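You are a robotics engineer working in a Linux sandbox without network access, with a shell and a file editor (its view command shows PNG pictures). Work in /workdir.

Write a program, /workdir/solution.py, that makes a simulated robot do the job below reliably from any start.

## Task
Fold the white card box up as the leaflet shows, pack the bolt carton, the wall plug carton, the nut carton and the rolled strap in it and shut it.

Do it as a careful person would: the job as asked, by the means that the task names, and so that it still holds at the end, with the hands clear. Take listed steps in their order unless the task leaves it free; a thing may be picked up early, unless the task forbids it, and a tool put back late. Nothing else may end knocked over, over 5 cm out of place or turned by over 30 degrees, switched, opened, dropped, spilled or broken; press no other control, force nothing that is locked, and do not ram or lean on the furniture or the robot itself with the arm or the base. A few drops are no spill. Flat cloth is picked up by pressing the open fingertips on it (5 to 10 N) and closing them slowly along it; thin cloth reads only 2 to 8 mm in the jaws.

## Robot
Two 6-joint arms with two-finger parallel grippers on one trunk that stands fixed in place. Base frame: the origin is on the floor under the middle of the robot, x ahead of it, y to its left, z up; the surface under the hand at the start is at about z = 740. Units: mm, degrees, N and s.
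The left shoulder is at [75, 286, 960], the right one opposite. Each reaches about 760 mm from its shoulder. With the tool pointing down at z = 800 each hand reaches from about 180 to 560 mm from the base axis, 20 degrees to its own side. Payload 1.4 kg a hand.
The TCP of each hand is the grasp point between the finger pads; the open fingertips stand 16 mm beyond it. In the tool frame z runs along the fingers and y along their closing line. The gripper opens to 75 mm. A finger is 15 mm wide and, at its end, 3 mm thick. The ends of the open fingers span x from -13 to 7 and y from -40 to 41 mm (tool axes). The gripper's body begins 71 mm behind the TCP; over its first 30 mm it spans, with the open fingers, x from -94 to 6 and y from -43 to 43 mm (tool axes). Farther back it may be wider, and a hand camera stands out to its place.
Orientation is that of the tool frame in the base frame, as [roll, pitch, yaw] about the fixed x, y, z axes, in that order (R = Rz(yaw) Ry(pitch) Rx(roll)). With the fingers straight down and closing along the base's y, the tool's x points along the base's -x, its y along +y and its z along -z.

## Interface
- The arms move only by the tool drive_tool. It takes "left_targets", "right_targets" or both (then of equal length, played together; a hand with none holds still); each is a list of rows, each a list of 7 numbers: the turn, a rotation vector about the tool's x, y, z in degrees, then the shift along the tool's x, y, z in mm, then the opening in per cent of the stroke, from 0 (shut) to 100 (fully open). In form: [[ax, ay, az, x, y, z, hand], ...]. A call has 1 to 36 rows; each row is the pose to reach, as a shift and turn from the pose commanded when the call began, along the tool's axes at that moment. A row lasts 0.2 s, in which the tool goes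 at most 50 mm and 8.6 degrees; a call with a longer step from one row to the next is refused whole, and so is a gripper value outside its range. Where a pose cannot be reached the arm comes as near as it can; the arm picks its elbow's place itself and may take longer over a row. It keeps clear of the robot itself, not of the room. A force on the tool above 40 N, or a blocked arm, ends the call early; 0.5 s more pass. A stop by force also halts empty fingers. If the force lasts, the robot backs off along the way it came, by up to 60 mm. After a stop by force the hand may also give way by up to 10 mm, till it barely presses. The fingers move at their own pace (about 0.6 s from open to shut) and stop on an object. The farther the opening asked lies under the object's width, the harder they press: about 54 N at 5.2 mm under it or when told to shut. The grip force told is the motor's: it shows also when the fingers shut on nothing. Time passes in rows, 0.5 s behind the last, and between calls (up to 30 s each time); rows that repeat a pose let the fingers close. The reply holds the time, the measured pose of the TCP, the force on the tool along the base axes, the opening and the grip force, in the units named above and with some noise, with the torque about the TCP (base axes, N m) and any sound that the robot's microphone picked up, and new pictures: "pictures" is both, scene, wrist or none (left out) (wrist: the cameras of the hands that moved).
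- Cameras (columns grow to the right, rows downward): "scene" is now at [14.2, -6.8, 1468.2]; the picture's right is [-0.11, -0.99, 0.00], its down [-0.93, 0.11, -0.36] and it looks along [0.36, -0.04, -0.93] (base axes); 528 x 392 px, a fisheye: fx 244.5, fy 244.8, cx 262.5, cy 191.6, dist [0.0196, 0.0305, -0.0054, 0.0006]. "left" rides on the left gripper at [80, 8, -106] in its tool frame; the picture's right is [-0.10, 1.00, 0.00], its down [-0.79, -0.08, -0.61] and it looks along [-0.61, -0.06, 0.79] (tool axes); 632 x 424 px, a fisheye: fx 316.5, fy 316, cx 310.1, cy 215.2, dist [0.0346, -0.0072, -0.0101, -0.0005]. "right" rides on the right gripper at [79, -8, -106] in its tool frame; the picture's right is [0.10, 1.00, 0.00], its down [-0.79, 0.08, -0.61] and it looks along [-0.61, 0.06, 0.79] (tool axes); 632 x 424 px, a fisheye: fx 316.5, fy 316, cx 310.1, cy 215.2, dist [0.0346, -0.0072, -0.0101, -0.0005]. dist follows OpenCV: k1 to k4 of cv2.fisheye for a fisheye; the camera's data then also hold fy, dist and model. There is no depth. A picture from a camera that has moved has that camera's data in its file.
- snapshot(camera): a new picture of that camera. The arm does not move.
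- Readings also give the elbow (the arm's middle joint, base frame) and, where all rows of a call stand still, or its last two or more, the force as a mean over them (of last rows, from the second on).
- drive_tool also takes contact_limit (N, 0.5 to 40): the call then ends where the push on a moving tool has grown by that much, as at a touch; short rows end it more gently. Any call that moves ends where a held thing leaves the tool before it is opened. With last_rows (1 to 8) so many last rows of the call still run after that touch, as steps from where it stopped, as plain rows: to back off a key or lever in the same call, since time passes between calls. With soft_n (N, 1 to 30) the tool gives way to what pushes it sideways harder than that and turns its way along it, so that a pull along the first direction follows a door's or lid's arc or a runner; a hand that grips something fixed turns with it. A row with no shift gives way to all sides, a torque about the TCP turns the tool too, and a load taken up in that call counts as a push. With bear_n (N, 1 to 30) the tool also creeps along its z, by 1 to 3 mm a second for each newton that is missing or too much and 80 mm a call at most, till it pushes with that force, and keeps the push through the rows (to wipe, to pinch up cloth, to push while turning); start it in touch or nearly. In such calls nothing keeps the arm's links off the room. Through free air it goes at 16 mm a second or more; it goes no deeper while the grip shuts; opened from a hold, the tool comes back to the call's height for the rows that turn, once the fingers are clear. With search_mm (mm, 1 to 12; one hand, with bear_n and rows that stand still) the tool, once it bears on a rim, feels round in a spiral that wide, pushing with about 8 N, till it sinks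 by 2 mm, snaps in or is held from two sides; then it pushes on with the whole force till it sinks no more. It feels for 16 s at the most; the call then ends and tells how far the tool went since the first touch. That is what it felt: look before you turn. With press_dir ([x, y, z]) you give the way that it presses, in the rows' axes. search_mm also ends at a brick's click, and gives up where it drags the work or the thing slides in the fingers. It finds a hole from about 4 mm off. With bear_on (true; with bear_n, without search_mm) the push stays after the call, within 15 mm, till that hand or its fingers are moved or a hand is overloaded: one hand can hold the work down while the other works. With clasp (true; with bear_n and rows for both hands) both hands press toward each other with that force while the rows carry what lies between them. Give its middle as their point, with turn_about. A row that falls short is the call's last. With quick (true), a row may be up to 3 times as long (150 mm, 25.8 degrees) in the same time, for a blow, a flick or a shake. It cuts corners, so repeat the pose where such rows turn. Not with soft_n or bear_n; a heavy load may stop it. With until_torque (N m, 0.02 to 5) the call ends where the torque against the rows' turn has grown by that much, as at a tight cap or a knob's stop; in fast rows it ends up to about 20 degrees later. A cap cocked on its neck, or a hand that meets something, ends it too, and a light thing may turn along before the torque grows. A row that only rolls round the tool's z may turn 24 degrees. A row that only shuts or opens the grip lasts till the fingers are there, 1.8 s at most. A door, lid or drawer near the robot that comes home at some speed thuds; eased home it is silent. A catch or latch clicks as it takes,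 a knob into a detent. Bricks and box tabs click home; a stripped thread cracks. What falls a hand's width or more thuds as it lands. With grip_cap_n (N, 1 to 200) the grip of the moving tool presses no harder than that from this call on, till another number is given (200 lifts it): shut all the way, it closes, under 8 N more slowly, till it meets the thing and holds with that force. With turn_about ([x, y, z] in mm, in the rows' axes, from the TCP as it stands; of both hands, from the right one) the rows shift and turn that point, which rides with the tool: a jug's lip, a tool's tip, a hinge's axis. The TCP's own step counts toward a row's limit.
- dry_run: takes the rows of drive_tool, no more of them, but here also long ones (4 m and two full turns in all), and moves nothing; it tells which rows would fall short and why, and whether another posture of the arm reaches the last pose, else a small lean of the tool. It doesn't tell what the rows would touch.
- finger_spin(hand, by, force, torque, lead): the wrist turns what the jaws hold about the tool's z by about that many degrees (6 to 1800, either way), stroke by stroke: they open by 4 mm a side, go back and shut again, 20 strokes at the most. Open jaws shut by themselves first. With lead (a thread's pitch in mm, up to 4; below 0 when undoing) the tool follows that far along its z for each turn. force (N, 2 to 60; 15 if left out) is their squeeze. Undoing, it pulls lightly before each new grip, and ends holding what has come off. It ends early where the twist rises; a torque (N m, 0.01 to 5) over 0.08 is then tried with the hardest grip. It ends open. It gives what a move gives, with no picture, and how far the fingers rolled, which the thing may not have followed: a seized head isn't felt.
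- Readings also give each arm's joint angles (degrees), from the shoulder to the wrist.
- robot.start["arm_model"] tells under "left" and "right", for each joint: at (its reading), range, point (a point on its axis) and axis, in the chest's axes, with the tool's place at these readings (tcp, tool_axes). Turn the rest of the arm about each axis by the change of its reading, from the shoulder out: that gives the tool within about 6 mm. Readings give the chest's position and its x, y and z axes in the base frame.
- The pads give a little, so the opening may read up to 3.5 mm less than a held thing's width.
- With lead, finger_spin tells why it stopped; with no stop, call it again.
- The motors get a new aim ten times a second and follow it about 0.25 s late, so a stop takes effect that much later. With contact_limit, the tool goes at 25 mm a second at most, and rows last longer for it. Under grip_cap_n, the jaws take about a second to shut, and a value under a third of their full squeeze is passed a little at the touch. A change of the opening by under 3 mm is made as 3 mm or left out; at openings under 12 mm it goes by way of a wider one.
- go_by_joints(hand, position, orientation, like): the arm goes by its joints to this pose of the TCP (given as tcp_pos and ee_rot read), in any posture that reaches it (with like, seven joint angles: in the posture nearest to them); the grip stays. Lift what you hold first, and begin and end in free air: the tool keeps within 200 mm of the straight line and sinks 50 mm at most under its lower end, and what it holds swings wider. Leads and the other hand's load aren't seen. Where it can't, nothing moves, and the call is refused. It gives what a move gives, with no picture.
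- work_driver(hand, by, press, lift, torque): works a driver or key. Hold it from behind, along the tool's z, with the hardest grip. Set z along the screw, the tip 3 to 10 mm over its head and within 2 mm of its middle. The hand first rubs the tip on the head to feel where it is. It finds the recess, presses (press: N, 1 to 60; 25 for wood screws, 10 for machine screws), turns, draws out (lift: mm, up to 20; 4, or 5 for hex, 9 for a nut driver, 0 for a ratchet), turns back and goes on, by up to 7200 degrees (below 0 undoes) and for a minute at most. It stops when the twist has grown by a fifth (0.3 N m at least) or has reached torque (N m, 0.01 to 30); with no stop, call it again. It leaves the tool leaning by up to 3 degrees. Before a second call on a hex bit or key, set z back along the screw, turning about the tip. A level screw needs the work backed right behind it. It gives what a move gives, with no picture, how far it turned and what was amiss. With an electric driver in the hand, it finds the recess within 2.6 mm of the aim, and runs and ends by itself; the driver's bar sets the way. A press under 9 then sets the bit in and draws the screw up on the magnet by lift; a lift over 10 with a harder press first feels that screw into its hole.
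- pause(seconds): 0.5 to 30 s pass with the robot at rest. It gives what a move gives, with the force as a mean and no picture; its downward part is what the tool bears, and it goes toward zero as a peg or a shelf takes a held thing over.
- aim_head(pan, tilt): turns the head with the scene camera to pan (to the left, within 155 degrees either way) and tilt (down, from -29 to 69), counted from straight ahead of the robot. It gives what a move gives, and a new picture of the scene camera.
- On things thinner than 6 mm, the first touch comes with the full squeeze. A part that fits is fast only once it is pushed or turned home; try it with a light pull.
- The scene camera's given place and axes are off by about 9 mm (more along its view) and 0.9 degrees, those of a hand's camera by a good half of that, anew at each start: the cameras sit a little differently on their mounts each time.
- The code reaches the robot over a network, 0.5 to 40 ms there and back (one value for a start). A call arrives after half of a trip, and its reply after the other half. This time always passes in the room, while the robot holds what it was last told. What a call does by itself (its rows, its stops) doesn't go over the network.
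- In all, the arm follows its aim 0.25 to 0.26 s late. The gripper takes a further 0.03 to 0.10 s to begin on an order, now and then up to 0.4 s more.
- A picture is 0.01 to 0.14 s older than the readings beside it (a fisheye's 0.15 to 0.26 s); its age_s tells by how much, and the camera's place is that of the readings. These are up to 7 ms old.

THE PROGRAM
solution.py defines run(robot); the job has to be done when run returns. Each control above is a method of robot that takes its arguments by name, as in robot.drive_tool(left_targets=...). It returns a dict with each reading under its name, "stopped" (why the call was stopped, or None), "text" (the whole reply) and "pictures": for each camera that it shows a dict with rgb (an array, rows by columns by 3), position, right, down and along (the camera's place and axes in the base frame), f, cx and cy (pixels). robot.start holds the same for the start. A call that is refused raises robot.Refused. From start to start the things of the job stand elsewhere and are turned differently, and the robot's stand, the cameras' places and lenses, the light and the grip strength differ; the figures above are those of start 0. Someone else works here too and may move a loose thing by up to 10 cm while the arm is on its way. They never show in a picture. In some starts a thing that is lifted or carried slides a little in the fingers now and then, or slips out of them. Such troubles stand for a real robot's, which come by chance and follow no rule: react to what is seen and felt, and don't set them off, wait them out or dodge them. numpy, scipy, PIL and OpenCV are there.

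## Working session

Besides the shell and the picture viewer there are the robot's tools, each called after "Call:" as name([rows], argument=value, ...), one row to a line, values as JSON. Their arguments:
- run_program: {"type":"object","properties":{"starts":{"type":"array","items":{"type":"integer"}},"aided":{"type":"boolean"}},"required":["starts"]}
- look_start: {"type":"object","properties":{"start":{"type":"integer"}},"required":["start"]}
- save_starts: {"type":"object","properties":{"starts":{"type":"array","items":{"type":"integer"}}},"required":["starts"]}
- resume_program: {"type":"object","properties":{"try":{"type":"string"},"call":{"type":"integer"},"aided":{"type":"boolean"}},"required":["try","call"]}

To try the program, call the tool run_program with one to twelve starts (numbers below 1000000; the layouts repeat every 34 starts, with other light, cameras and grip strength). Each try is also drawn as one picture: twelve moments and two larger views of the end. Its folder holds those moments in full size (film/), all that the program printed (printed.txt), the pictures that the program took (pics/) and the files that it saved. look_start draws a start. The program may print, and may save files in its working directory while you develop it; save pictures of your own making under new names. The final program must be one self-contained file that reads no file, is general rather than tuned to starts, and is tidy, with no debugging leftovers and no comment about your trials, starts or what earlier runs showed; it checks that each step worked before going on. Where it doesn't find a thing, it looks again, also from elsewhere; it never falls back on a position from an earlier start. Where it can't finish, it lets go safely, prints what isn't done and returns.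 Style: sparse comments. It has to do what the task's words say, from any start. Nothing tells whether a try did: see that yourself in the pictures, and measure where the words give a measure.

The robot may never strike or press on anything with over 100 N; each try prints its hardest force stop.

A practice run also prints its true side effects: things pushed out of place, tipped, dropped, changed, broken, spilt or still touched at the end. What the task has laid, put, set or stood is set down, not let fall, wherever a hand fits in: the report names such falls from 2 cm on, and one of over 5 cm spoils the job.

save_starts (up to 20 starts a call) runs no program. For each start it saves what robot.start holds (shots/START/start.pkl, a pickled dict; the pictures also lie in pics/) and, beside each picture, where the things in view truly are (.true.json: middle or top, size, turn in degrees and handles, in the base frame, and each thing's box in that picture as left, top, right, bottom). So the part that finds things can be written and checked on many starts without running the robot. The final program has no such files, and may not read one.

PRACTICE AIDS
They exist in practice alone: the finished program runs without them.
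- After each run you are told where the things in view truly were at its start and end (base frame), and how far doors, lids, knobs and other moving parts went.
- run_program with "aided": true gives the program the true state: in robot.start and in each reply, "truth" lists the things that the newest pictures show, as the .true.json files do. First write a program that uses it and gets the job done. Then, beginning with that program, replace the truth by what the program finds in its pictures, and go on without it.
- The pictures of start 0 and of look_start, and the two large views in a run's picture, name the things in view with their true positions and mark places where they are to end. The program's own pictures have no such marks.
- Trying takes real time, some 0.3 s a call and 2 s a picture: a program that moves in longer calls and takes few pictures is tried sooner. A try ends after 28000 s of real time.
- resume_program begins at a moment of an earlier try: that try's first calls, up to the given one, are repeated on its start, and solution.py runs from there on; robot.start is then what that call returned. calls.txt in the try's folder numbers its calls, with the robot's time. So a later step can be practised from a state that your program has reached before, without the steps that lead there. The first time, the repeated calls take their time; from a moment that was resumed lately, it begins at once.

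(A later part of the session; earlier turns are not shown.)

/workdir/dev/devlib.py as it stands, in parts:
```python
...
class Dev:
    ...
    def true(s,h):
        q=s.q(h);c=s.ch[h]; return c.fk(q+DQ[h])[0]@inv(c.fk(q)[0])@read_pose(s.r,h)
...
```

```bash
cd /workdir; ls; ls dev runs; cat dev/base.py; cat dev/devlib.py; cat dev/exp2.py
```

```text
dev
geo.py
mont.py
pics
runs
shots
solution.py
start0
tab.py
dev:
base.py
devlib.py
exp0.py
exp1.py
exp2.py
fake.py
fits0.pkl
show.py
t_fit0.py
t_fr.py
t_k.py
t_kin.py
t_reach.py
t_rect.py

runs:
003_start1
004_start0
005_start0
006_start0
007_start0
008_start0
008_start10
009_start0
010_start0
011_start0
012_start0
013_start0
import numpy as np
import cv2
from scipy.spatial.transform import Rotation as Rot

HANDS = ('left', 'right')
DOWN = np.diag([-1.0, 1.0, -1.0])


def unit(v):
    v = np.asarray(v, float)
    return v / np.linalg.norm(v)


def rot(v):
    """Rotation matrix of a rotation vector in degrees."""
    return cv2.Rodrigues(np.radians(np.asarray(v, float)))[0]


def rotvec(R):
    return Rot.from_matrix(R[:3, :3]).as_rotvec(degrees=True)


def rx(a):
    return rot([a, 0, 0])


def ry(a):
    return rot([0, a, 0])


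def rz(a):
    return rot([0, 0, a])


def pose(p=(0, 0, 0), R=np.eye(3)):
    T = np.eye(4)
    T[:3, :3], T[:3, 3] = R, p
    return T


def inv(T):
    return pose(-T[:3, :3].T @ T[:3, 3], T[:3, :3].T)


def apply(T, p):
    return np.asarray(p, float) @ T[:3, :3].T + T[:3, 3]


def turn(point, axis, angle):
    R = rot(np.asarray(axis, float) * angle)
    return pose(point - R @ point, R)


def blend(A, B, t):
    return pose(A[:3, 3] + t * (B[:3, 3] - A[:3, 3]), A[:3, :3] @ rot(t * rotvec(A[:3, :3].T @ B[:3, :3])))


def read_pose(r, h):
    return pose(r[h + '_tcp_pos'], Rot.from_euler('xyz', r[h + '_ee_rot'], degrees=True).as_matrix())


class Chain:
    """Kinematics of one arm in the base frame."""

    def __init__(self, start, h):
        m = start['arm_model'][h]
        k = [i for i, r in enumerate(m['range']) if r[1] > r[0]]
        self.k = k
        chest = np.round(np.array(start['chest position']) / 10) * 10
        self.at = np.array(m['at'])[k]
        self.lo, self.hi = np.array(m['range'])[k].T
        self.point = np.array(m['point'])[k] + chest
        self.axis = np.array([unit(a) for a in np.array(m['axis'])[k]])
        self.tool = pose(m['tcp'] + chest, Rot.from_matrix(np.array(m['tool_axes']).T).as_matrix())

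    def fk(self, q):
        T, pts, axes = np.eye(4), [], []
        for p, a, d in zip(self.point, self.axis, q - self.at):
            pts.append(apply(T, p))
            axes.append(T[:3, :3] @ a)
            T = T @ turn(p, a, d)
        return T @ self.tool, np.array(pts), np.array(axes)

    def ik(self, goal, q, steps=40):
        q = np.array(q, float)
        for _ in range(steps):
            T, pts, axes = self.fk(q)
            e = np.r_[goal[:3, 3] - T[:3, 3], 3 * rotvec(goal[:3, :3] @ T[:3, :3].T)]
            if np.abs(e).max() < 0.05:
                break
            J = np.vstack([np.radians(np.cross(axes, T[:3, 3] - pts)).T, 3 * axes.T])
            dq = np.linalg.solve(J.T @ J + 0.01 * np.eye(6), J.T @ e)
            q = np.clip(q + dq * min(1, 25 / np.abs(dq).max()), self.lo, self.hi)
        return q, np.linalg.norm(e)


class Camera:
    """Fisheye camera; T is its pose in whatever frame the points are given in."""

    def __init__(self, pic):
        self.rgb = pic.get('rgb')
        self.f = np.array([pic['f'], pic.get('fy', pic['f'])])
        self.c = np.array([pic['cx'], pic['cy']])
        self.k = np.array(pic.get('dist', [0, 0, 0, 0]), float)
        R = np.array([pic['right'], pic['down'], pic['along']], float).T
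        self.T = pose(pic['position'], Rot.from_matrix(R).as_matrix())

    def warp(self, t):
        t2 = t * t
        return t * (1 + t2 * (self.k[0] + t2 * (self.k[1] + t2 * (self.k[2] + t2 * self.k[3]))))

    def pixel(self, q):
        r = np.hypot(q[..., 0], q[..., 1]) + 1e-9
        t = np.minimum(np.arctan2(r, q[..., 2]), 1.5)
        return q[..., :2] * (self.warp(t) / r)[..., None] * self.f + self.c

    def project(self, p, T=None):
        return self.pixel(apply(inv(self.T if T is None else T), p))

    def ray(self, uv):
        d = (np.asarray(uv, float) - self.c) / self.f
        td = np.linalg.norm(d, axis=-1) + 1e-9
        t = td.copy()
        for _ in range(8):
            t = t * td / self.warp(t)
        return np.concatenate([d * (np.sin(t) / td)[..., None], np.cos(t)[..., None]], -1)

    def on_plane(self, uv, z, T=None):
        T = self.T if T is None else T
        d = self.ray(uv) @ T[:3, :3].T
        return T[:3, 3] + d * ((z - T[2, 3]) / d[..., 2])[..., None]
import pickle
np.set_printoptions(suppress=True,linewidth=170,precision=1)
DQ={'left':np.array([-0.66,-0.3,0.79,0.38,0.57,-0.74]),'right':np.array([0.34,-0.22,0.41,-0.55,1.15,-1.62])}
class Dev:
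    def __init__(s,robot):
        s.robot=robot; s.r=robot.start
        s.cmd={h:read_pose(s.r,h) for h in HANDS}
        s.op={h:min(100,s.r[h+'_opening']/0.75) for h in HANDS}
        s.log=[dict(h='start',r=robot.start)]
        s.ch={h:Chain(robot.start,h) for h in HANDS}
        s.B=pose([452,74,740],rz(-4.1)); s.ang={}
    def q(s,h): return np.array(s.r[h+'_joint angles'])[s.ch[h].k]
    def true(s,h):
        q=s.q(h);c=s.ch[h]; return c.fk(q+DQ[h])[0]@inv(c.fk(q)[0])@read_pose(s.r,h)
    def tip(s,h,t=(0,0,16)): return apply(inv(s.B)@s.true(h),t)
    def rows(s,h,Ts,op,step,still):
        A=s.cmd[h]; rows=[];q=s.q(h);c=s.ch[h];prev=A
        for T in Ts:
            qq,e=c.ik(T,q+DQ[h]); 
            if e>1: print('  ik short',h,round(e,1),qq)
            q=qq-DQ[h]; G=c.fk(q)[0]; D=inv(prev)@G
            n=int(max(np.linalg.norm(D[:3,3])/step,np.linalg.norm(rotvec(D))/7))+1
            for i in range(n):
                E=inv(A)@blend(prev,G,(i+1)/n); rows.append([*rotvec(E),*E[:3,3],op])
            prev=G
        return rows+[rows[-1]]*still,prev
    def go(s,h,Ts,op=None,step=35,still=1,say='',**k):
        if op is not None: s.op[h]=op
        if not isinstance(Ts,list): Ts=[Ts]
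        rows,end=s.rows(h,Ts,s.op[h],step,still)
        if len(rows)>36 and len(Ts)>1:
            m=len(Ts)//2; s.go(h,Ts[:m],None,step,0); return s.go(h,Ts[m:],None,step,still,say,**k)
        s.r=s.robot.drive_tool(**{h+'_targets':rows},**k); s.cmd[h]=end
        t=[l for l in s.r['text'].split('\n') if 'reach' in l or 'sound' in l or 'heard' in l]
        if s.r['stopped'] or any('reach' in l for l in t): s.cmd[h]=read_pose(s.r,h)
        s.log.append(dict(h=h,cmd=end,r=s.r))
        if say or t or s.r['stopped']: print(len(s.log)-1,h[0],say,'tip',s.tip(h),'want',apply(inv(s.B)@Ts[-1],(0,0,16)),'F',np.array(s.r[h+'_wrist_force']),*t,s.r['stopped'] or '')
        return s.r
    def at(s,p,R,t=(0,0,16)): return s.B@pose(np.array(p,float)-R@t,R)
    def look(s,cams=('scene',),say=''):
        new={}
        for c in cams:
            r=s.robot.snapshot(camera=c); s.log.append(dict(h='snap',r=r,rd=s.r))
            for t in r.get('truth',[]):
                if 'now' in t: new[t['name'][15:]]=t['now']
                if t['name']=='white card box': box=t
        s.ang.update(new)
        print('   look',say,box['centre'],box['yaw'],box['tilt'],{k:v for k,v in new.items() if abs(v)>0.5})
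        return box
    def save(s): pickle.dump(s.log,open('log.pkl','wb'))
def tool(lean,az,roll):
    """lean degrees from straight down toward azimuth az; roll 0 has the camera side toward -az"""
    return rz(az)@ry(-lean)@rz(roll)@DOWN
def run(robot):
    d=Dev(robot)
    Rh=tool(0,-0,0)
    d.go('left',d.at([-10,20,100],Rh),op=100)
    d.go('left',d.at([-10,20,15],Rh))
    for z in (3,-10): d.go('left',d.at([-10,20,z],Rh))
    R=tool(35,0,90); V=-10
    d.go('right',[d.at([-170,-200,150],tool(30,20,45)),d.at([-170,V,60],R),d.at([-162,V,8],R)],op=0)
    d.go('right',d.at([-162,V,-4],R))
    for u in (-154,-150): d.go('right',d.at([u,V,-4],R))
    def arc(a,r): return d.at([-101.5-r*np.cos(np.radians(a)),V,1.5+r*np.sin(np.radians(a))],tool(35+max(0,a-60)*0.3,0,90))
    d.go('right',[arc(a,47) for a in (3,6,10,15,20,30,40,50,60,70,80)],say='80'); d.look(('right',))
    import os; print(os.getcwd(),os.path.exists('/workdir/dev/base.py'))
    prev=80
    for top,wait in ((130,0),(130,0),(130,3),(130,10),(130,30),(130,30),(130,0),(142,20)):
        d.go('right',[arc(a,44) for a in range(prev,top+1,4)],still=3)
        if wait: robot.pause(seconds=wait)
        d.look(('right',),f'top {top} {wait}')
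        prev=top-84
        d.go('right',[arc(a,44) for a in range(top,prev-1,-14)],still=3); d.look(('right',),str(d.r['clock']))
    robot.pause(seconds=30); d.look(('right',),'30s')
    d.save()
```

```bash
cd /workdir; cat dev/t_fit0.py; cat dev/fake.py; cat dev/show.py; ls start0 start0/pics; ls shots/0 shots/0/pics
```

```text
import sys,pickle; sys.path.insert(0,'dev')
from base import *
from scipy.optimize import least_squares
from scipy.ndimage import map_coordinates,gaussian_filter
from t_rect import rect
half=[(0,-187.5),(40,-187.5),(41,-190),(73,-190),(74,-187.5),(96,-187.5),(98,-136),(98,-131),(103,-132),(143,-132),(153,-113),(153,-75),(154.5,-74),(154.5,74),(153,75),(153,113),(143,132),(103,132),(97,135),(110,139),(122,150),(133,166),(142,186),(142,249),(97,266),(97,273),(93,273),(81,318),(0,318)]
def samples(half,step=4):
    poly=np.array(half+[(-u,v) for u,v in half[::-1]],float)
    P,N=[],[]
    for a,b in zip(poly,np.roll(poly,-1,0)):
        l=np.linalg.norm(b-a)
        if l<8: continue
        t=(b-a)/l
        for s in np.linspace(3,l-3,max(1,int(l/step))):
            P.append([*(a+s*t),3]); N.append([t[1],-t[0],0])
    return np.array(P),np.array(N)
P,N=samples(half)
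def fit(cam,T):
    im=cam.rgb.astype(float)
    g=np.log(gaussian_filter(im[...,2],0.7)+15)
    dark=cv2.dilate(cv2.morphologyEx(((im.max(2)<105)&(im[...,0]<1.25*im[...,2]+5)).astype('uint8'),cv2.MORPH_OPEN,np.ones((5,5))),np.ones((7,7)))
    T0=T.copy()
    for W in (30,20,12,6,3,3):
        uv=cam.project(P,T); n=cam.project(P+0.5*N,T)-uv
        t=cam.project(P+0.5*np.cross([0,0,1],N),T)-uv; t/=np.linalg.norm(t,axis=1)[:,None]
        m=np.stack([t[:,1],-t[:,0]],1); m*=np.sign((m*n).sum(1))[:,None]
        s=np.arange(-W,W+.01,0.5)
        q=uv[:,None]+s[None,:,None]*m[:,None]
        val=map_coordinates(g,[q[...,1],q[...,0]],order=1,cval=np.nan)
        bad=map_coordinates(dark,[q[...,1],q[...,0]],order=0,cval=1)>0
        lin=np.exp(val)
        gr=np.nan_to_num(lin[:,:-2]-lin[:,2:])/np.nanmax(np.c_[lin,np.ones(len(lin))],axis=1)[:,None]; gr[bad[:,1:-1]]=0
        k=gr.argmax(1); i=np.arange(len(k)); ok=(gr[i,k]>0.06)&(k>0)&(k<gr.shape[1]-1)
        k=np.clip(k,1,gr.shape[1]-2)
        a,b,c=gr[i,k-1],gr[i,k],gr[i,k+1]
        off=s[k+1]+0.5*0.5*(a-c)/(a-2*b+c-1e-9)
        tgt=uv+off[:,None]*m
        def res(x):
            Tx=T0@pose(x[:3],rot(x[3:]))
            return np.r_[((cam.project(P[ok],Tx)-tgt[ok])*m[ok]).sum(1),x[:3]/10,x[3:]/3]
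        x0=np.r_[(inv(T0)@T)[:3,3],rotvec(inv(T0)@T)]
        r=least_squares(res,x0,loss='cauchy',f_scale=max(0.4,W/6))
        T=T0@pose(r.x[:3],rot(r.x[3:]))
    e=r.fun[:-6]
    C=np.linalg.inv(r.jac.T@r.jac)
    return T,(np.abs(e)<1).sum(),np.median(np.abs(e)),np.sqrt(np.diag(C))
if __name__=='__main__':
  L=pickle.load(open('runs/008_start0/log.pkl','rb'))
  B=pose([452,74,740],rz(-4.1))
  acc=0;wt=0;out=[]
  for i,l in enumerate(L):
    if l['h'] in HANDS and l['r'].get('pictures'):
        h=l['h'];c=Camera(l['r']['pictures'][h]); T,n,e,sd=fit(c,inv(B)@c.T)
        tool=read_pose(l['r'],h); true=B@T@inv(c.T)@tool
        print(i,h[0],n,round(e,2),'dp',(true[:3,3]-tool[:3,3]).round(1),'dR',rotvec(true@inv(tool)).round(1),'cmd',(tool-l['cmd'])[:3,3].round(1),rotvec(tool@inv(l['cmd'])).round(1),sd[:3].max().round(1))
        if n>60 and e<0.5:
            out.append((i,T))
            im=rect(c,T,3,3).astype(float)
            u,v=np.meshgrid(np.arange(-220,350,1/3),np.arange(-180,180,1/3)); d=np.stack([v,u,0*u],-1)-T[:3,3]
            w=(T[2,3]/np.linalg.norm(d,axis=-1)**2)**4*cv2.erode((im.max(2)>110).astype('uint8')|cv2.morphologyEx((im.max(2)>110).astype('uint8'),cv2.MORPH_CLOSE,np.ones((25,25))),np.ones((15,15)))
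            acc=acc+im*w[...,None];wt=wt+w
  acc=acc+acc[::-1];wt=wt+wt[::-1]
  im=(255*(acc/(wt[...,None]+1e-30)/255)**2).astype('uint8')
  pickle.dump(out,open('dev/fits0.pkl','wb'))
  for u,v in half: cv2.circle(im,(int((v+220)*3),int((u+180)*3)),2,(0,0,255),-1)
  cv2.imwrite('pics/m.png',im[500:,:,::-1])
"""Kinematic stand-in for the robot, to check reach offline."""
import sys,pickle,numpy as np
sys.path.insert(0,'/workdir')
import solution as S
from scipy.spatial.transform import Rotation as Rot
class Fake:
    class Refused(Exception): pass
    def __init__(s,n=0):
        s.start=pickle.load(open(f'/workdir/shots/{n}/start.pkl','rb')); s.r=dict(s.start); s.r['text']=''
        s.ch={h:S.Chain(s.start,h) for h in S.HANDS}; s.q={h:s.ch[h].at for h in S.HANDS}; s.cmd={h:S.read_pose(s.r,h) for h in S.HANDS}
        s.r['truth']=[dict(name='white card box',centre=[452,74,741],yaw=-4,tilt=0)]
    def drive_tool(s,**k):
        for h in S.HANDS:
            rows=k.get(h+'_targets')
            if not rows: continue
            assert len(rows)<=36,len(rows)
            A=s.cmd[h]
            for w in rows:
                T=A@S.pose(w[3:6],S.rot(w[:3])); s.q[h],e=s.ch[h].ik(T,s.q[h])
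            s.cmd[h]=T; s.r=dict(s.r)
            s.r[h+'_tcp_pos']=T[:3,3]; s.r[h+'_ee_rot']=Rot.from_matrix(T[:3,:3]).as_euler('xyz',degrees=True); s.r[h+'_joint angles']=np.insert(s.q[h],2,0)
        return s.r
    def __getattr__(s,n): return lambda **k:s.r
if __name__=='__main__':
    S.Dev.save=lambda s:None
    S.run(Fake())
import sys,glob,cv2,numpy as np
run=glob.glob(f'/workdir/runs/{sys.argv[1]}*')[0]
sc=float(sys.argv[2]); names=sys.argv[3:]
fs=[f for n in names for f in sorted(glob.glob(f'{run}/pics/{n}*.png'))]
ims=[]
for f in fs:
    im=cv2.imread(f)
    if 'scene' not in f: im=im[::-1,::-1]
    else: im=cv2.resize(im[40:304,66:462],(632,424),interpolation=cv2.INTER_CUBIC)
    im=cv2.resize(im,None,fx=sc,fy=sc,interpolation=cv2.INTER_AREA); cv2.putText(im,f.split('/')[-1][:-4],(3,14),0,0.5,(0,0,255),1); ims.append(im)
w=max(1,int(1600/ims[0].shape[1])); w=min(w,len(ims))
while len(ims)%w: ims.append(ims[0]*0)
cv2.imwrite('/workdir/pics/m.png',np.vstack([np.hstack(ims[i:i+w]) for i in range(0,len(ims),w)]))
start0:
pics

start0/pics:
000_left.json
000_left.png
000_right.json
000_right.png
000_scene.json
000_scene.png
shots/0:
pics
start.pkl

shots/0/pics:
000_left.json
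000_left.png
000_left.true.json
000_right.json
000_right.png
000_right.true.json
000_scene.json
000_scene.png
000_scene.true.json
```

View /workdir/start0/pics/000_scene.png

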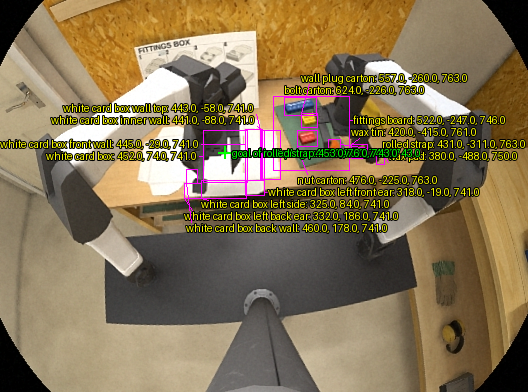

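```bash
cd /workdir; ls pics | head -50; ls runs/013_start0 runs/013_start0/pics | head -60; cat runs/013_start0/calls.txt | head -30; cat shots/0/pics/000_scene.true.json | head -c 3500
```

```text
m.png
runs/013_start0:
calls.txt
film
film.png
log.pkl
pics
printed.txt
solution.py

runs/013_start0/pics:
000_left.json
000_left.png
000_right.json
000_right.png
000_scene.json
000_scene.png
012_right.json
012_right.png
015_right.json
015_right.png
017_right.json
017_right.png
020_right.json
020_right.png
022_right.json
022_right.png
026_right.json
026_right.png
029_right.json
029_right.png
034_right.json
034_right.png
036_right.json
036_right.png
041_right.json
041_right.png
043_right.json
043_right.png
048_right.json
048_right.png
050_right.json
050_right.png
053_right.json
053_right.png
055_right.json
055_right.png
060_right.json
060_right.png
062_right.json
062_right.png
065_right.json
065_right.png
1 2.1 s drive_tool
2 3.5 s drive_tool
3 4.4 s drive_tool
4 5.3 s drive_tool
5 9.9 s drive_tool
6 10.9 s drive_tool
7 11.8 s drive_tool
8 12.7 s drive_tool
9 15.6 s drive_tool
10 15.6 s snapshot
11 19.4 s drive_tool
12 19.4 s snapshot
13 21.9 s drive_tool
14 21.9 s snapshot
15 27.5 s drive_tool
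16 27.5 s snapshot
17 30.0 s drive_tool
18 30.0 s snapshot
19 35.6 s drive_tool
20 39.1 s pause
21 39.1 s snapshot
22 41.6 s drive_tool
23 41.6 s snapshot
24 47.2 s drive_tool
25 57.7 s pause
26 57.7 s snapshot
27 60.3 s drive_tool
28 60.3 s snapshot
29 65.8 s drive_tool
30 96.3 s pause
{"time_s": 0.0, "things": [{"name": "white card box", "centre": [452.0, 74.0, 741.0], "size": [203.0, 153.0, 3.0], "yaw": -4.0, "tilt": 0, "foot_top_z": [740.0, 743.0], "box": [203, 130, 247, 182]}, {"name": "bolt carton", "centre": [624.0, -226.0, 763.0], "size": [112.0, 36.0, 22.0], "yaw": -79.0, "tilt": 0, "foot_top_z": [752.0, 774.0], "box": [284, 97, 316, 115]}, {"name": "white card box inside", "top": [453.0, 76.0, 743.0], "size": [176.0, 116.0], "yaw": -4.0}, {"name": "wall plug carton", "centre": [557.0, -260.0, 763.0], "size": [75.0, 40.0, 22.0], "yaw": -79.0, "tilt": 0, "foot_top_z": [752.0, 774.0], "box": [301, 113, 317, 127]}, {"name": "nut carton", "centre": [476.0, -225.0, 763.0], "size": [55.0, 40.0, 22.0], "yaw": -79.0, "tilt": 0, "foot_top_z": [752.0, 774.0], "box": [297, 130, 317, 146]}, {"name": "rolled strap", "centre": [431.0, -311.0, 763.0], "size": [47.0, 49.0, 22.0], "yaw": -79.0, "tilt": 0, "foot_top_z": [752.0, 774.0], "box": [328, 139, 340, 155]}, {"name": "white card box left side", "centre": [325.0, 84.0, 741.0], "moves": "turns", "axis": [0.07, 1.0, 0.0], "pivot": [351.0, 82.0, 741.0], "now": 0.0, "shut_open": [90.0, 0.0], "box": [201, 180, 246, 198]}, {"name": "white card box left front ear", "centre": [318.0, -19.0, 741.0], "handles": [[326.0, -42.0, 741.0]], "moves": "turns", "axis": [-1.0, 0.07, 0.0], "pivot": [319.0, 11.0, 741.0], "now": -0.0, "shut_open": [90.0, 0.0], "box": [245, 180, 264, 195]}, {"name": "white card box left back ear", "centre": [332.0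, 186.0, 741.0], "handles": [[344.0, 208.0, 741.0]], "moves": "turns", "axis": [1.0, -0.07, 0.0], "pivot": [329.0, 157.0, 741.0], "now": 0.0, "shut_open": [90.0, 0.0], "box": [184, 183, 201, 198]}, {"name": "wax tin", "centre": [420.0, -415.0, 761.0], "size": [56.0, 56.0, 42.0], "yaw": -90.0, "tilt": 0, "foot_top_z": [740.0, 782.0], "box": [351, 144, 367, 158]}, {"name": "white card box inner wall", "centre": [441.0, -88.0, 741.0], "handles": [[440.0, -106.0, 741.0]], "moves": "turns", "axis": [-1.0, 0.07, 0.0], "pivot": [443.0, -62.0, 741.0], "now": -0.0, "shut_open": [90.0, 0.0], "box": [261, 130, 280, 179]}, {"name": "fittings board", "centre": [522.0, -247.0, 746.0], "size": [190.0, 280.0, 12.0], "yaw": -79.0, "tilt": 0, "foot_top_z": [740.0, 752.0], "box": [273, 96, 349, 170]}, {"name": "white card box wall top", "centre": [443.0, -58.0, 741.0], "moves": "turns", "axis": [-1.0, 0.07, 0.0], "pivot": [443.0, -55.0, 741.0], "now": -0.0, "shut_open": [90.0, 0.0], "box": [260, 130, 264, 179]}, {"name": "white card box front wall", "centre": [445.0, -29.0, 741.0], "moves": "turns", "axis": [-1.0, 0.07, 0.0], "pivot": [447.0, -2.0, 741.0], "now": -0.0, "shut_open": [90.0, 0.0], "box": [245, 129, 262, 180]}, {"name": "wax pad", "centre": [380.0, -488.0, 750.0], "size": [42.0, 42.0, 20.0], "yaw": -90.0, "tilt": 0, "foot_top_z": [740.0, 760.0], "box": [376, 153, 384, 164]}, {"name": "white card box back wall", "centre": [460.0, 178.0, 741.0], "moves": "turns", "axis": [1.0, -0.07, 0.0], "pivot": [458.0, 151.0, 741.0], "now": -0.0, "shut_open": [90.0, 0.0], "box": [186, 169, 197, 183]}]}
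```

```bash
cd /workdir; ls runs/003_start1/pics runs/004_start0/pics runs/005_start0/pics runs/006_start0/pics runs/007_start0/pics | head -100; cat runs/013_start0/printed.txt
```

```text
runs/003_start1/pics:
000_left.json
000_left.png
000_right.json
000_right.png
000_scene.json
000_scene.png

runs/004_start0/pics:
000_left.json
000_left.png
000_right.json
000_right.png
000_scene.json
000_scene.png
001_left.json
001_left.png
002_left.json
002_left.png
003_left.json
003_left.png
004_left.json
004_left.png
005_left.json
005_left.png
007_left.json
007_left.png
008_left.json
008_left.png
010_scene.json
010_scene.png

runs/005_start0/pics:
000_left.json
000_left.png
000_right.json
000_right.png
000_scene.json
000_scene.png
002_left.json
002_left.png
003_left.json
003_left.png
004_left.json
004_left.png
006_left.json
006_left.png
007_left.json
007_left.png
008_left.json
008_left.png
009_left.json
009_left.png

runs/006_start0/pics:
000_left.json
000_left.png
000_right.json
000_right.png
000_scene.json
000_scene.png
006_right.json
006_right.png
009_right.json
009_right.png
011_right.json
011_right.png
013_right.json
013_right.png
016_right.json
016_right.png
018_right.json
018_right.png
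020_right.json
020_right.png
023_right.json
023_right.png
026_right.json
026_right.png
028_right.json
028_right.png
029_left.json
029_left.png

runs/007_start0/pics:
000_left.json
000_left.png
000_right.json
000_right.png
000_scene.json
000_scene.png
006_right.json
006_right.png
008_right.json
008_right.png
010_right.json
010_right.png
013_right.json
013_right.png
015_right.json
9 r 80 tip [-126.8  -12.7   38. ] want [-109.7  -10.    47.8] F [-6.1  1.3  0.8] 
   look  [455.0, 74.0, 741.0] -4.0 0 {'left side': 52.2}
/workdir/runs/013_start0 True
   look top 130 0 [455.0, 74.0, 741.0] -4.0 0 {'left side': 120.6}
   look 21.9 [455.0, 74.0, 741.0] -4.0 0 {'left side': 61.6}
   look top 130 0 [455.0, 74.0, 741.0] -4.0 0 {'left side': 122.6}
   look 30.0 [455.0, 74.0, 741.0] -4.0 0 {'left side': 66.3}
   look top 130 3 [455.0, 74.0, 741.0] -4.0 0 {'left side': 123.0}
   look 41.6 [455.0, 74.0, 741.0] -4.0 0 {'left side': 71.4}
   look top 130 10 [455.0, 74.0, 741.0] -4.0 0 {'left side': 123.7}
   look 60.3 [455.0, 74.0, 741.0] -4.0 0 {'left side': 73.0}
   look top 130 30 [455.0, 74.0, 741.0] -4.0 0 {'left side': 124.9}
   look 98.9 [455.0, 74.0, 741.0] -4.0 0 {'left side': 73.9}
   look top 130 30 [455.0, 74.0, 741.0] -4.0 0 {'left side': 124.9}
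   look 137.5 [455.0, 74.0, 741.0] -4.0 0 {'left side': 73.9}
   look top 130 0 [455.0, 74.0, 741.0] -4.0 0 {'left side': 122.2}
   look 145.6 [455.0, 74.0, 741.0] -4.0 0 {'left side': 73.9}
   look top 142 20 [456.0, 74.0, 741.0] -4.0 0 {'left side': 136.6, 'left front ear': -4.1, 'left back ear': -4.1}
   look 174.8 [456.0, 74.0, 741.0] -4.0 0 {'left side': 81.3, 'left front ear': -1.0, 'left back ear': -1.0}
   look 30s [455.0, 74.0, 741.0] -4.0 0 {'left side': 81.2, 'left front ear': -1.0, 'left back ear': -1.0}
```

View /workdir/runs/013_start0/film.png

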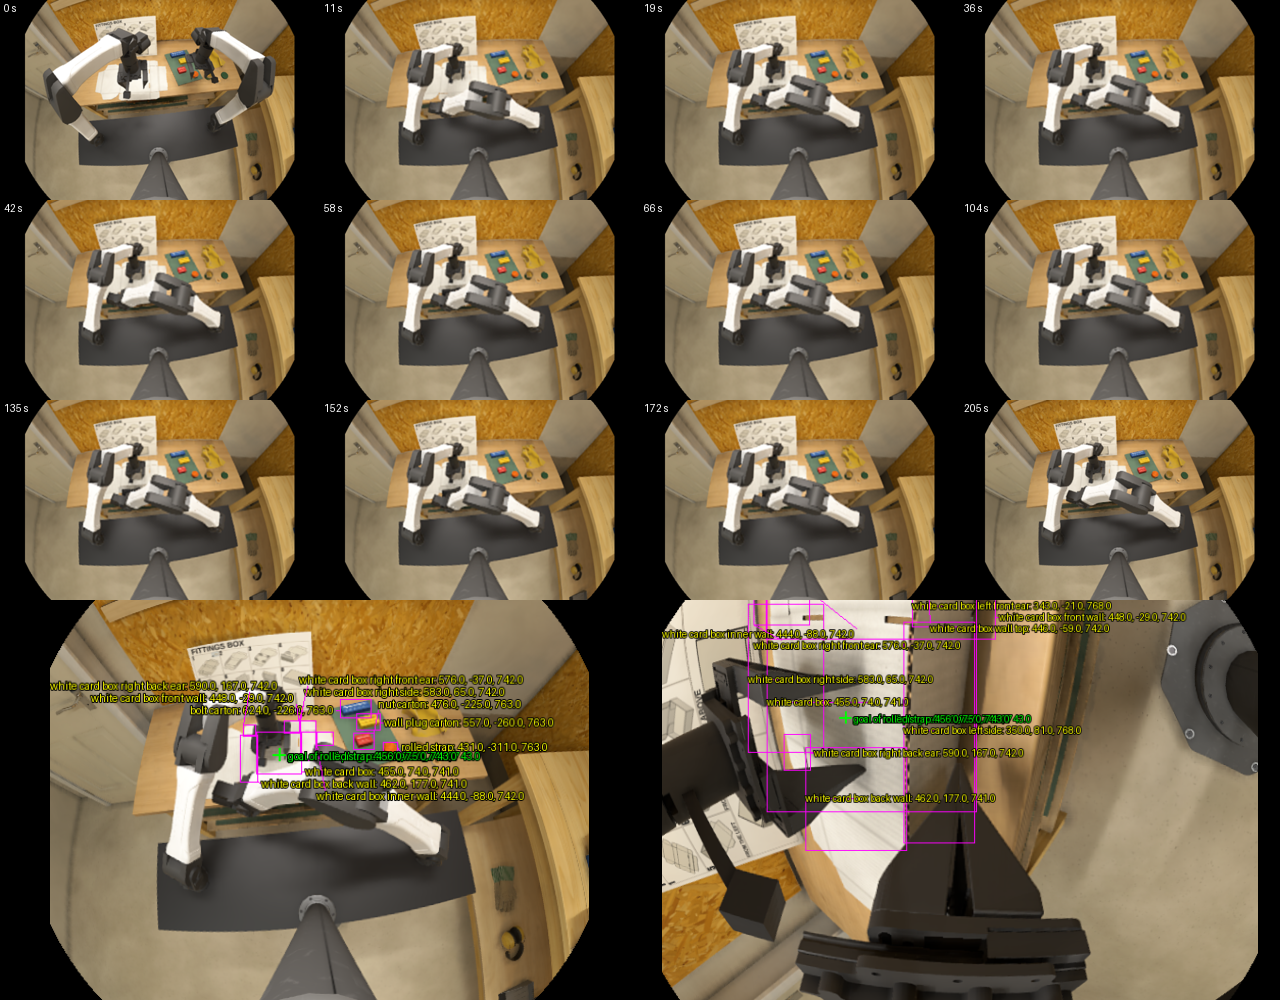

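```bash
cd /workdir; python3 dev/show.py 005 0.8 002_left 003_left 004_left 006_left 007_left 008_left
```

```text
(no output)
```

View /workdir/pics/m.png

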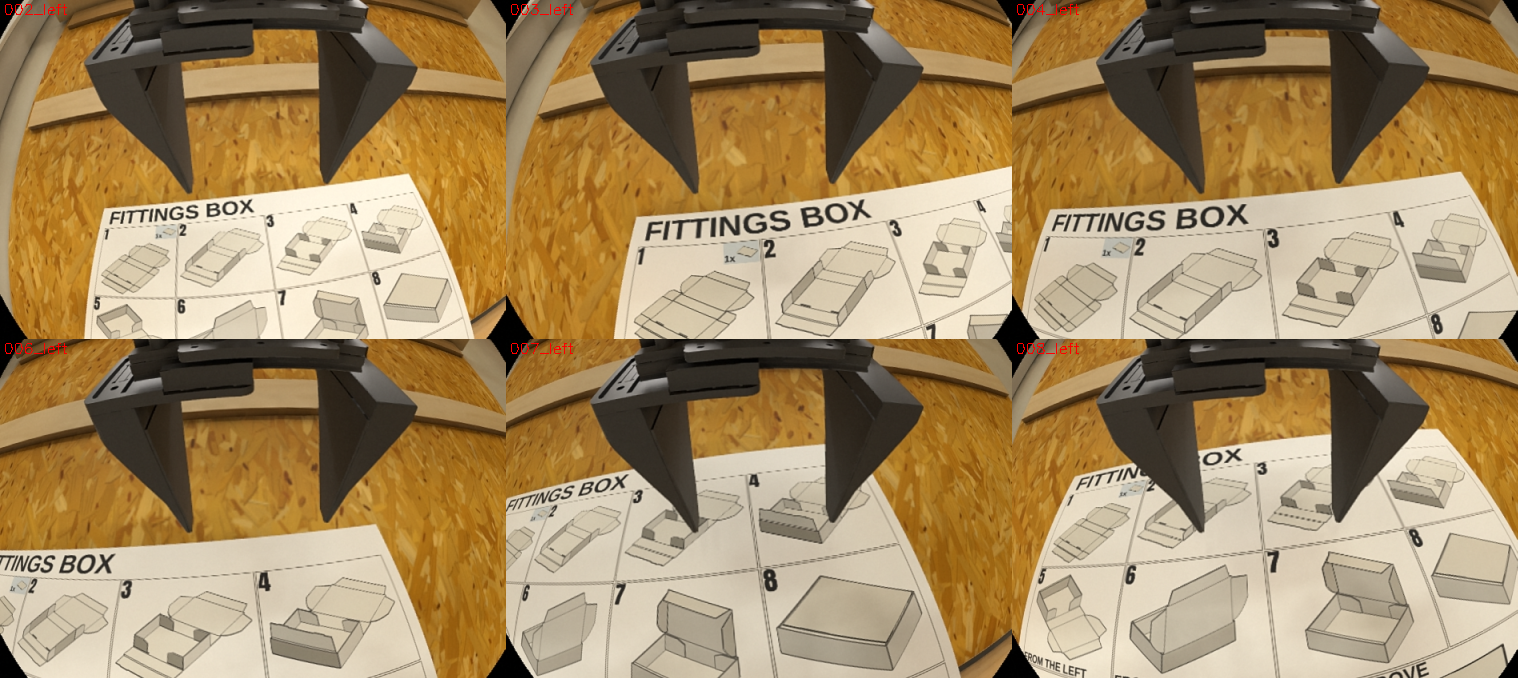

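```bash
cd /workdir; cat > dev/t_lay.py <<'E'
import json,glob,numpy as np,pickle
out={}
for n in range(34):
    th={}
    for f in glob.glob(f'shots/{n}/pics/*.true.json'):
        for t in json.load(open(f))['things']: th[t['name']]=t
    out[n]=th
    b=th.get('white card box')
    if b is None:
        print(n,'no box',list(th)); continue
    bd=th.get('fittings board'); w=th.get('wax tin')
    c=np.array(b['centre'][:2]); a=np.radians(b['yaw']); R=np.array([[np.cos(a),-np.sin(a)],[np.sin(a),np.cos(a)]])
    s=''
    if bd:
        a2=np.radians(bd['yaw']); R2=np.array([[np.cos(a2),-np.sin(a2)],[np.sin(a2),np.cos(a2)]])
        cs=np.array([[sx*95,sy*140] for sx in(-1,1) for sy in(-1,1)])@R2.T+bd['centre'][:2]
        cb=(cs-c)@R; k=np.argsort(-cb[:,1])[:2]
        s=f"board {bd['centre'][:2]} {bd['yaw']:.0f} corners(box) {cb[k].round().astype(int).tolist()}"
    print(n,c.astype(int),int(b['yaw']),'edge',w and int(w['centre'][0]-110),'dL',int(np.hypot(c[0]-60,c[1]-300)),'dR',int(np.hypot(c[0]-60,c[1]+300)),s)
pickle.dump(out,open('dev/layouts.pkl','wb'))
E
python3 dev/t_lay.py
```

```text
0 [452  74] -4 edge 310 dL 452 dR 541 board [522.0, -247.0] -79 corners(box) [[203, -187], [-68, -260]]
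1 [439 238] 1 edge 310 dL 384 dR 658 board [524.0, -89.0] -106 corners(box) [[-27, -197], [241, -279]]
2 [378 232] 1 edge None dL 325 dR 619 
3 [450 240] 4 edge 260 dL 394 dR 666 board [552.0, -86.0] 107 corners(box) [[194, -208], [-79, -271]]
4 [415 117] 2 edge 260 dL 399 dR 547 board [451.0, -235.0] -107 corners(box) [[-78, -218], [187, -309]]
5 [474  98] 15 edge 310 dL 460 dR 574 
6 [445  88] -9 edge 310 dL 439 dR 546 board [525.0, -218.0] -100 corners(box) [[-11, -192], [269, -197]]
7 [402 169] -14 edge None dL 366 dR 580 board [431.0, -146.0] -93 corners(box) [[224, -179], [-51, -232]]
8 [430 139] 2 edge 310 dL 403 dR 574 
9 [438 267] 6 edge 260 dL 379 dR 681 
10 [343 126] 8 edge 210 dL 332 dR 511 board [397.0, -167.0] -82 corners(box) [[-127, -203], [153, -203]]
11 [474 171] 0 edge 310 dL 433 dR 627 board [497.0, -173.0] -74 corners(box) [[131, -214], [-138, -291]]
12 [428 228] 10 edge 260 dL 374 dR 643 
13 [405 223] 1 edge 260 dL 353 dR 626 
14 [433 188] -3 edge 260 dL 389 dR 614 board [490.0, -138.0] 90 corners(box) [[209, -220], [-71, -235]]
15 [404 123] -14 edge 260 dL 386 dR 545 
16 [516  -6] 20 edge 360 dL 549 dR 542 board [594.0, -288.0] -77 corners(box) [[-151, -180], [127, -214]]
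17 [378 173] 0 edge 260 dL 342 dR 569 board [454.0, -201.0] -97 corners(box) [[-51, -263], [227, -297]]
18 [462 156] 19 edge 310 dL 427 dR 607 
19 [483  52] -6 edge 310 dL 490 dR 550 
20 [447 211] -4 edge None dL 397 dR 641 
21 [335 207] -1 edge 210 dL 290 dR 576 
22 [442 207] -7 edge 260 dL 393 dR 634 
23 [379 165] -2 edge None dL 346 dR 563 
24 [392 106] 4 edge 210 dL 384 dR 524 
25 [475 208] 3 edge 310 dL 425 dR 655 
26 [474 213] 7 edge 310 dL 423 dR 659 board [516.0, -79.0] -76 corners(box) [[133, -184], [-144, -218]]
27 [509  89] 15 edge 360 dL 496 dR 594 
28 [488 113] 12 edge None dL 467 dR 594 
29 [470  57] 13 edge 310 dL 476 dR 543 board [509.0, -281.0] -89 corners(box) [[-155, -216], [119, -274]]
30 [336 129] 0 edge 210 dL 324 dR 510 board [384.0, -187.0] -98 corners(box) [[-77, -202], [200, -241]]
31 [496 131] -3 edge 310 dL 467 dR 613 board [473.0, -172.0] 76 corners(box) [[-126, -184], [148, -237]]
32 [397 108] 3 edge 210 dL 387 dR 529 board [505.0, -248.0] 90 corners(box) [[-46, -259], [234, -274]]
33 [450 274] -16 edge 310 dL 390 dR 693 
```

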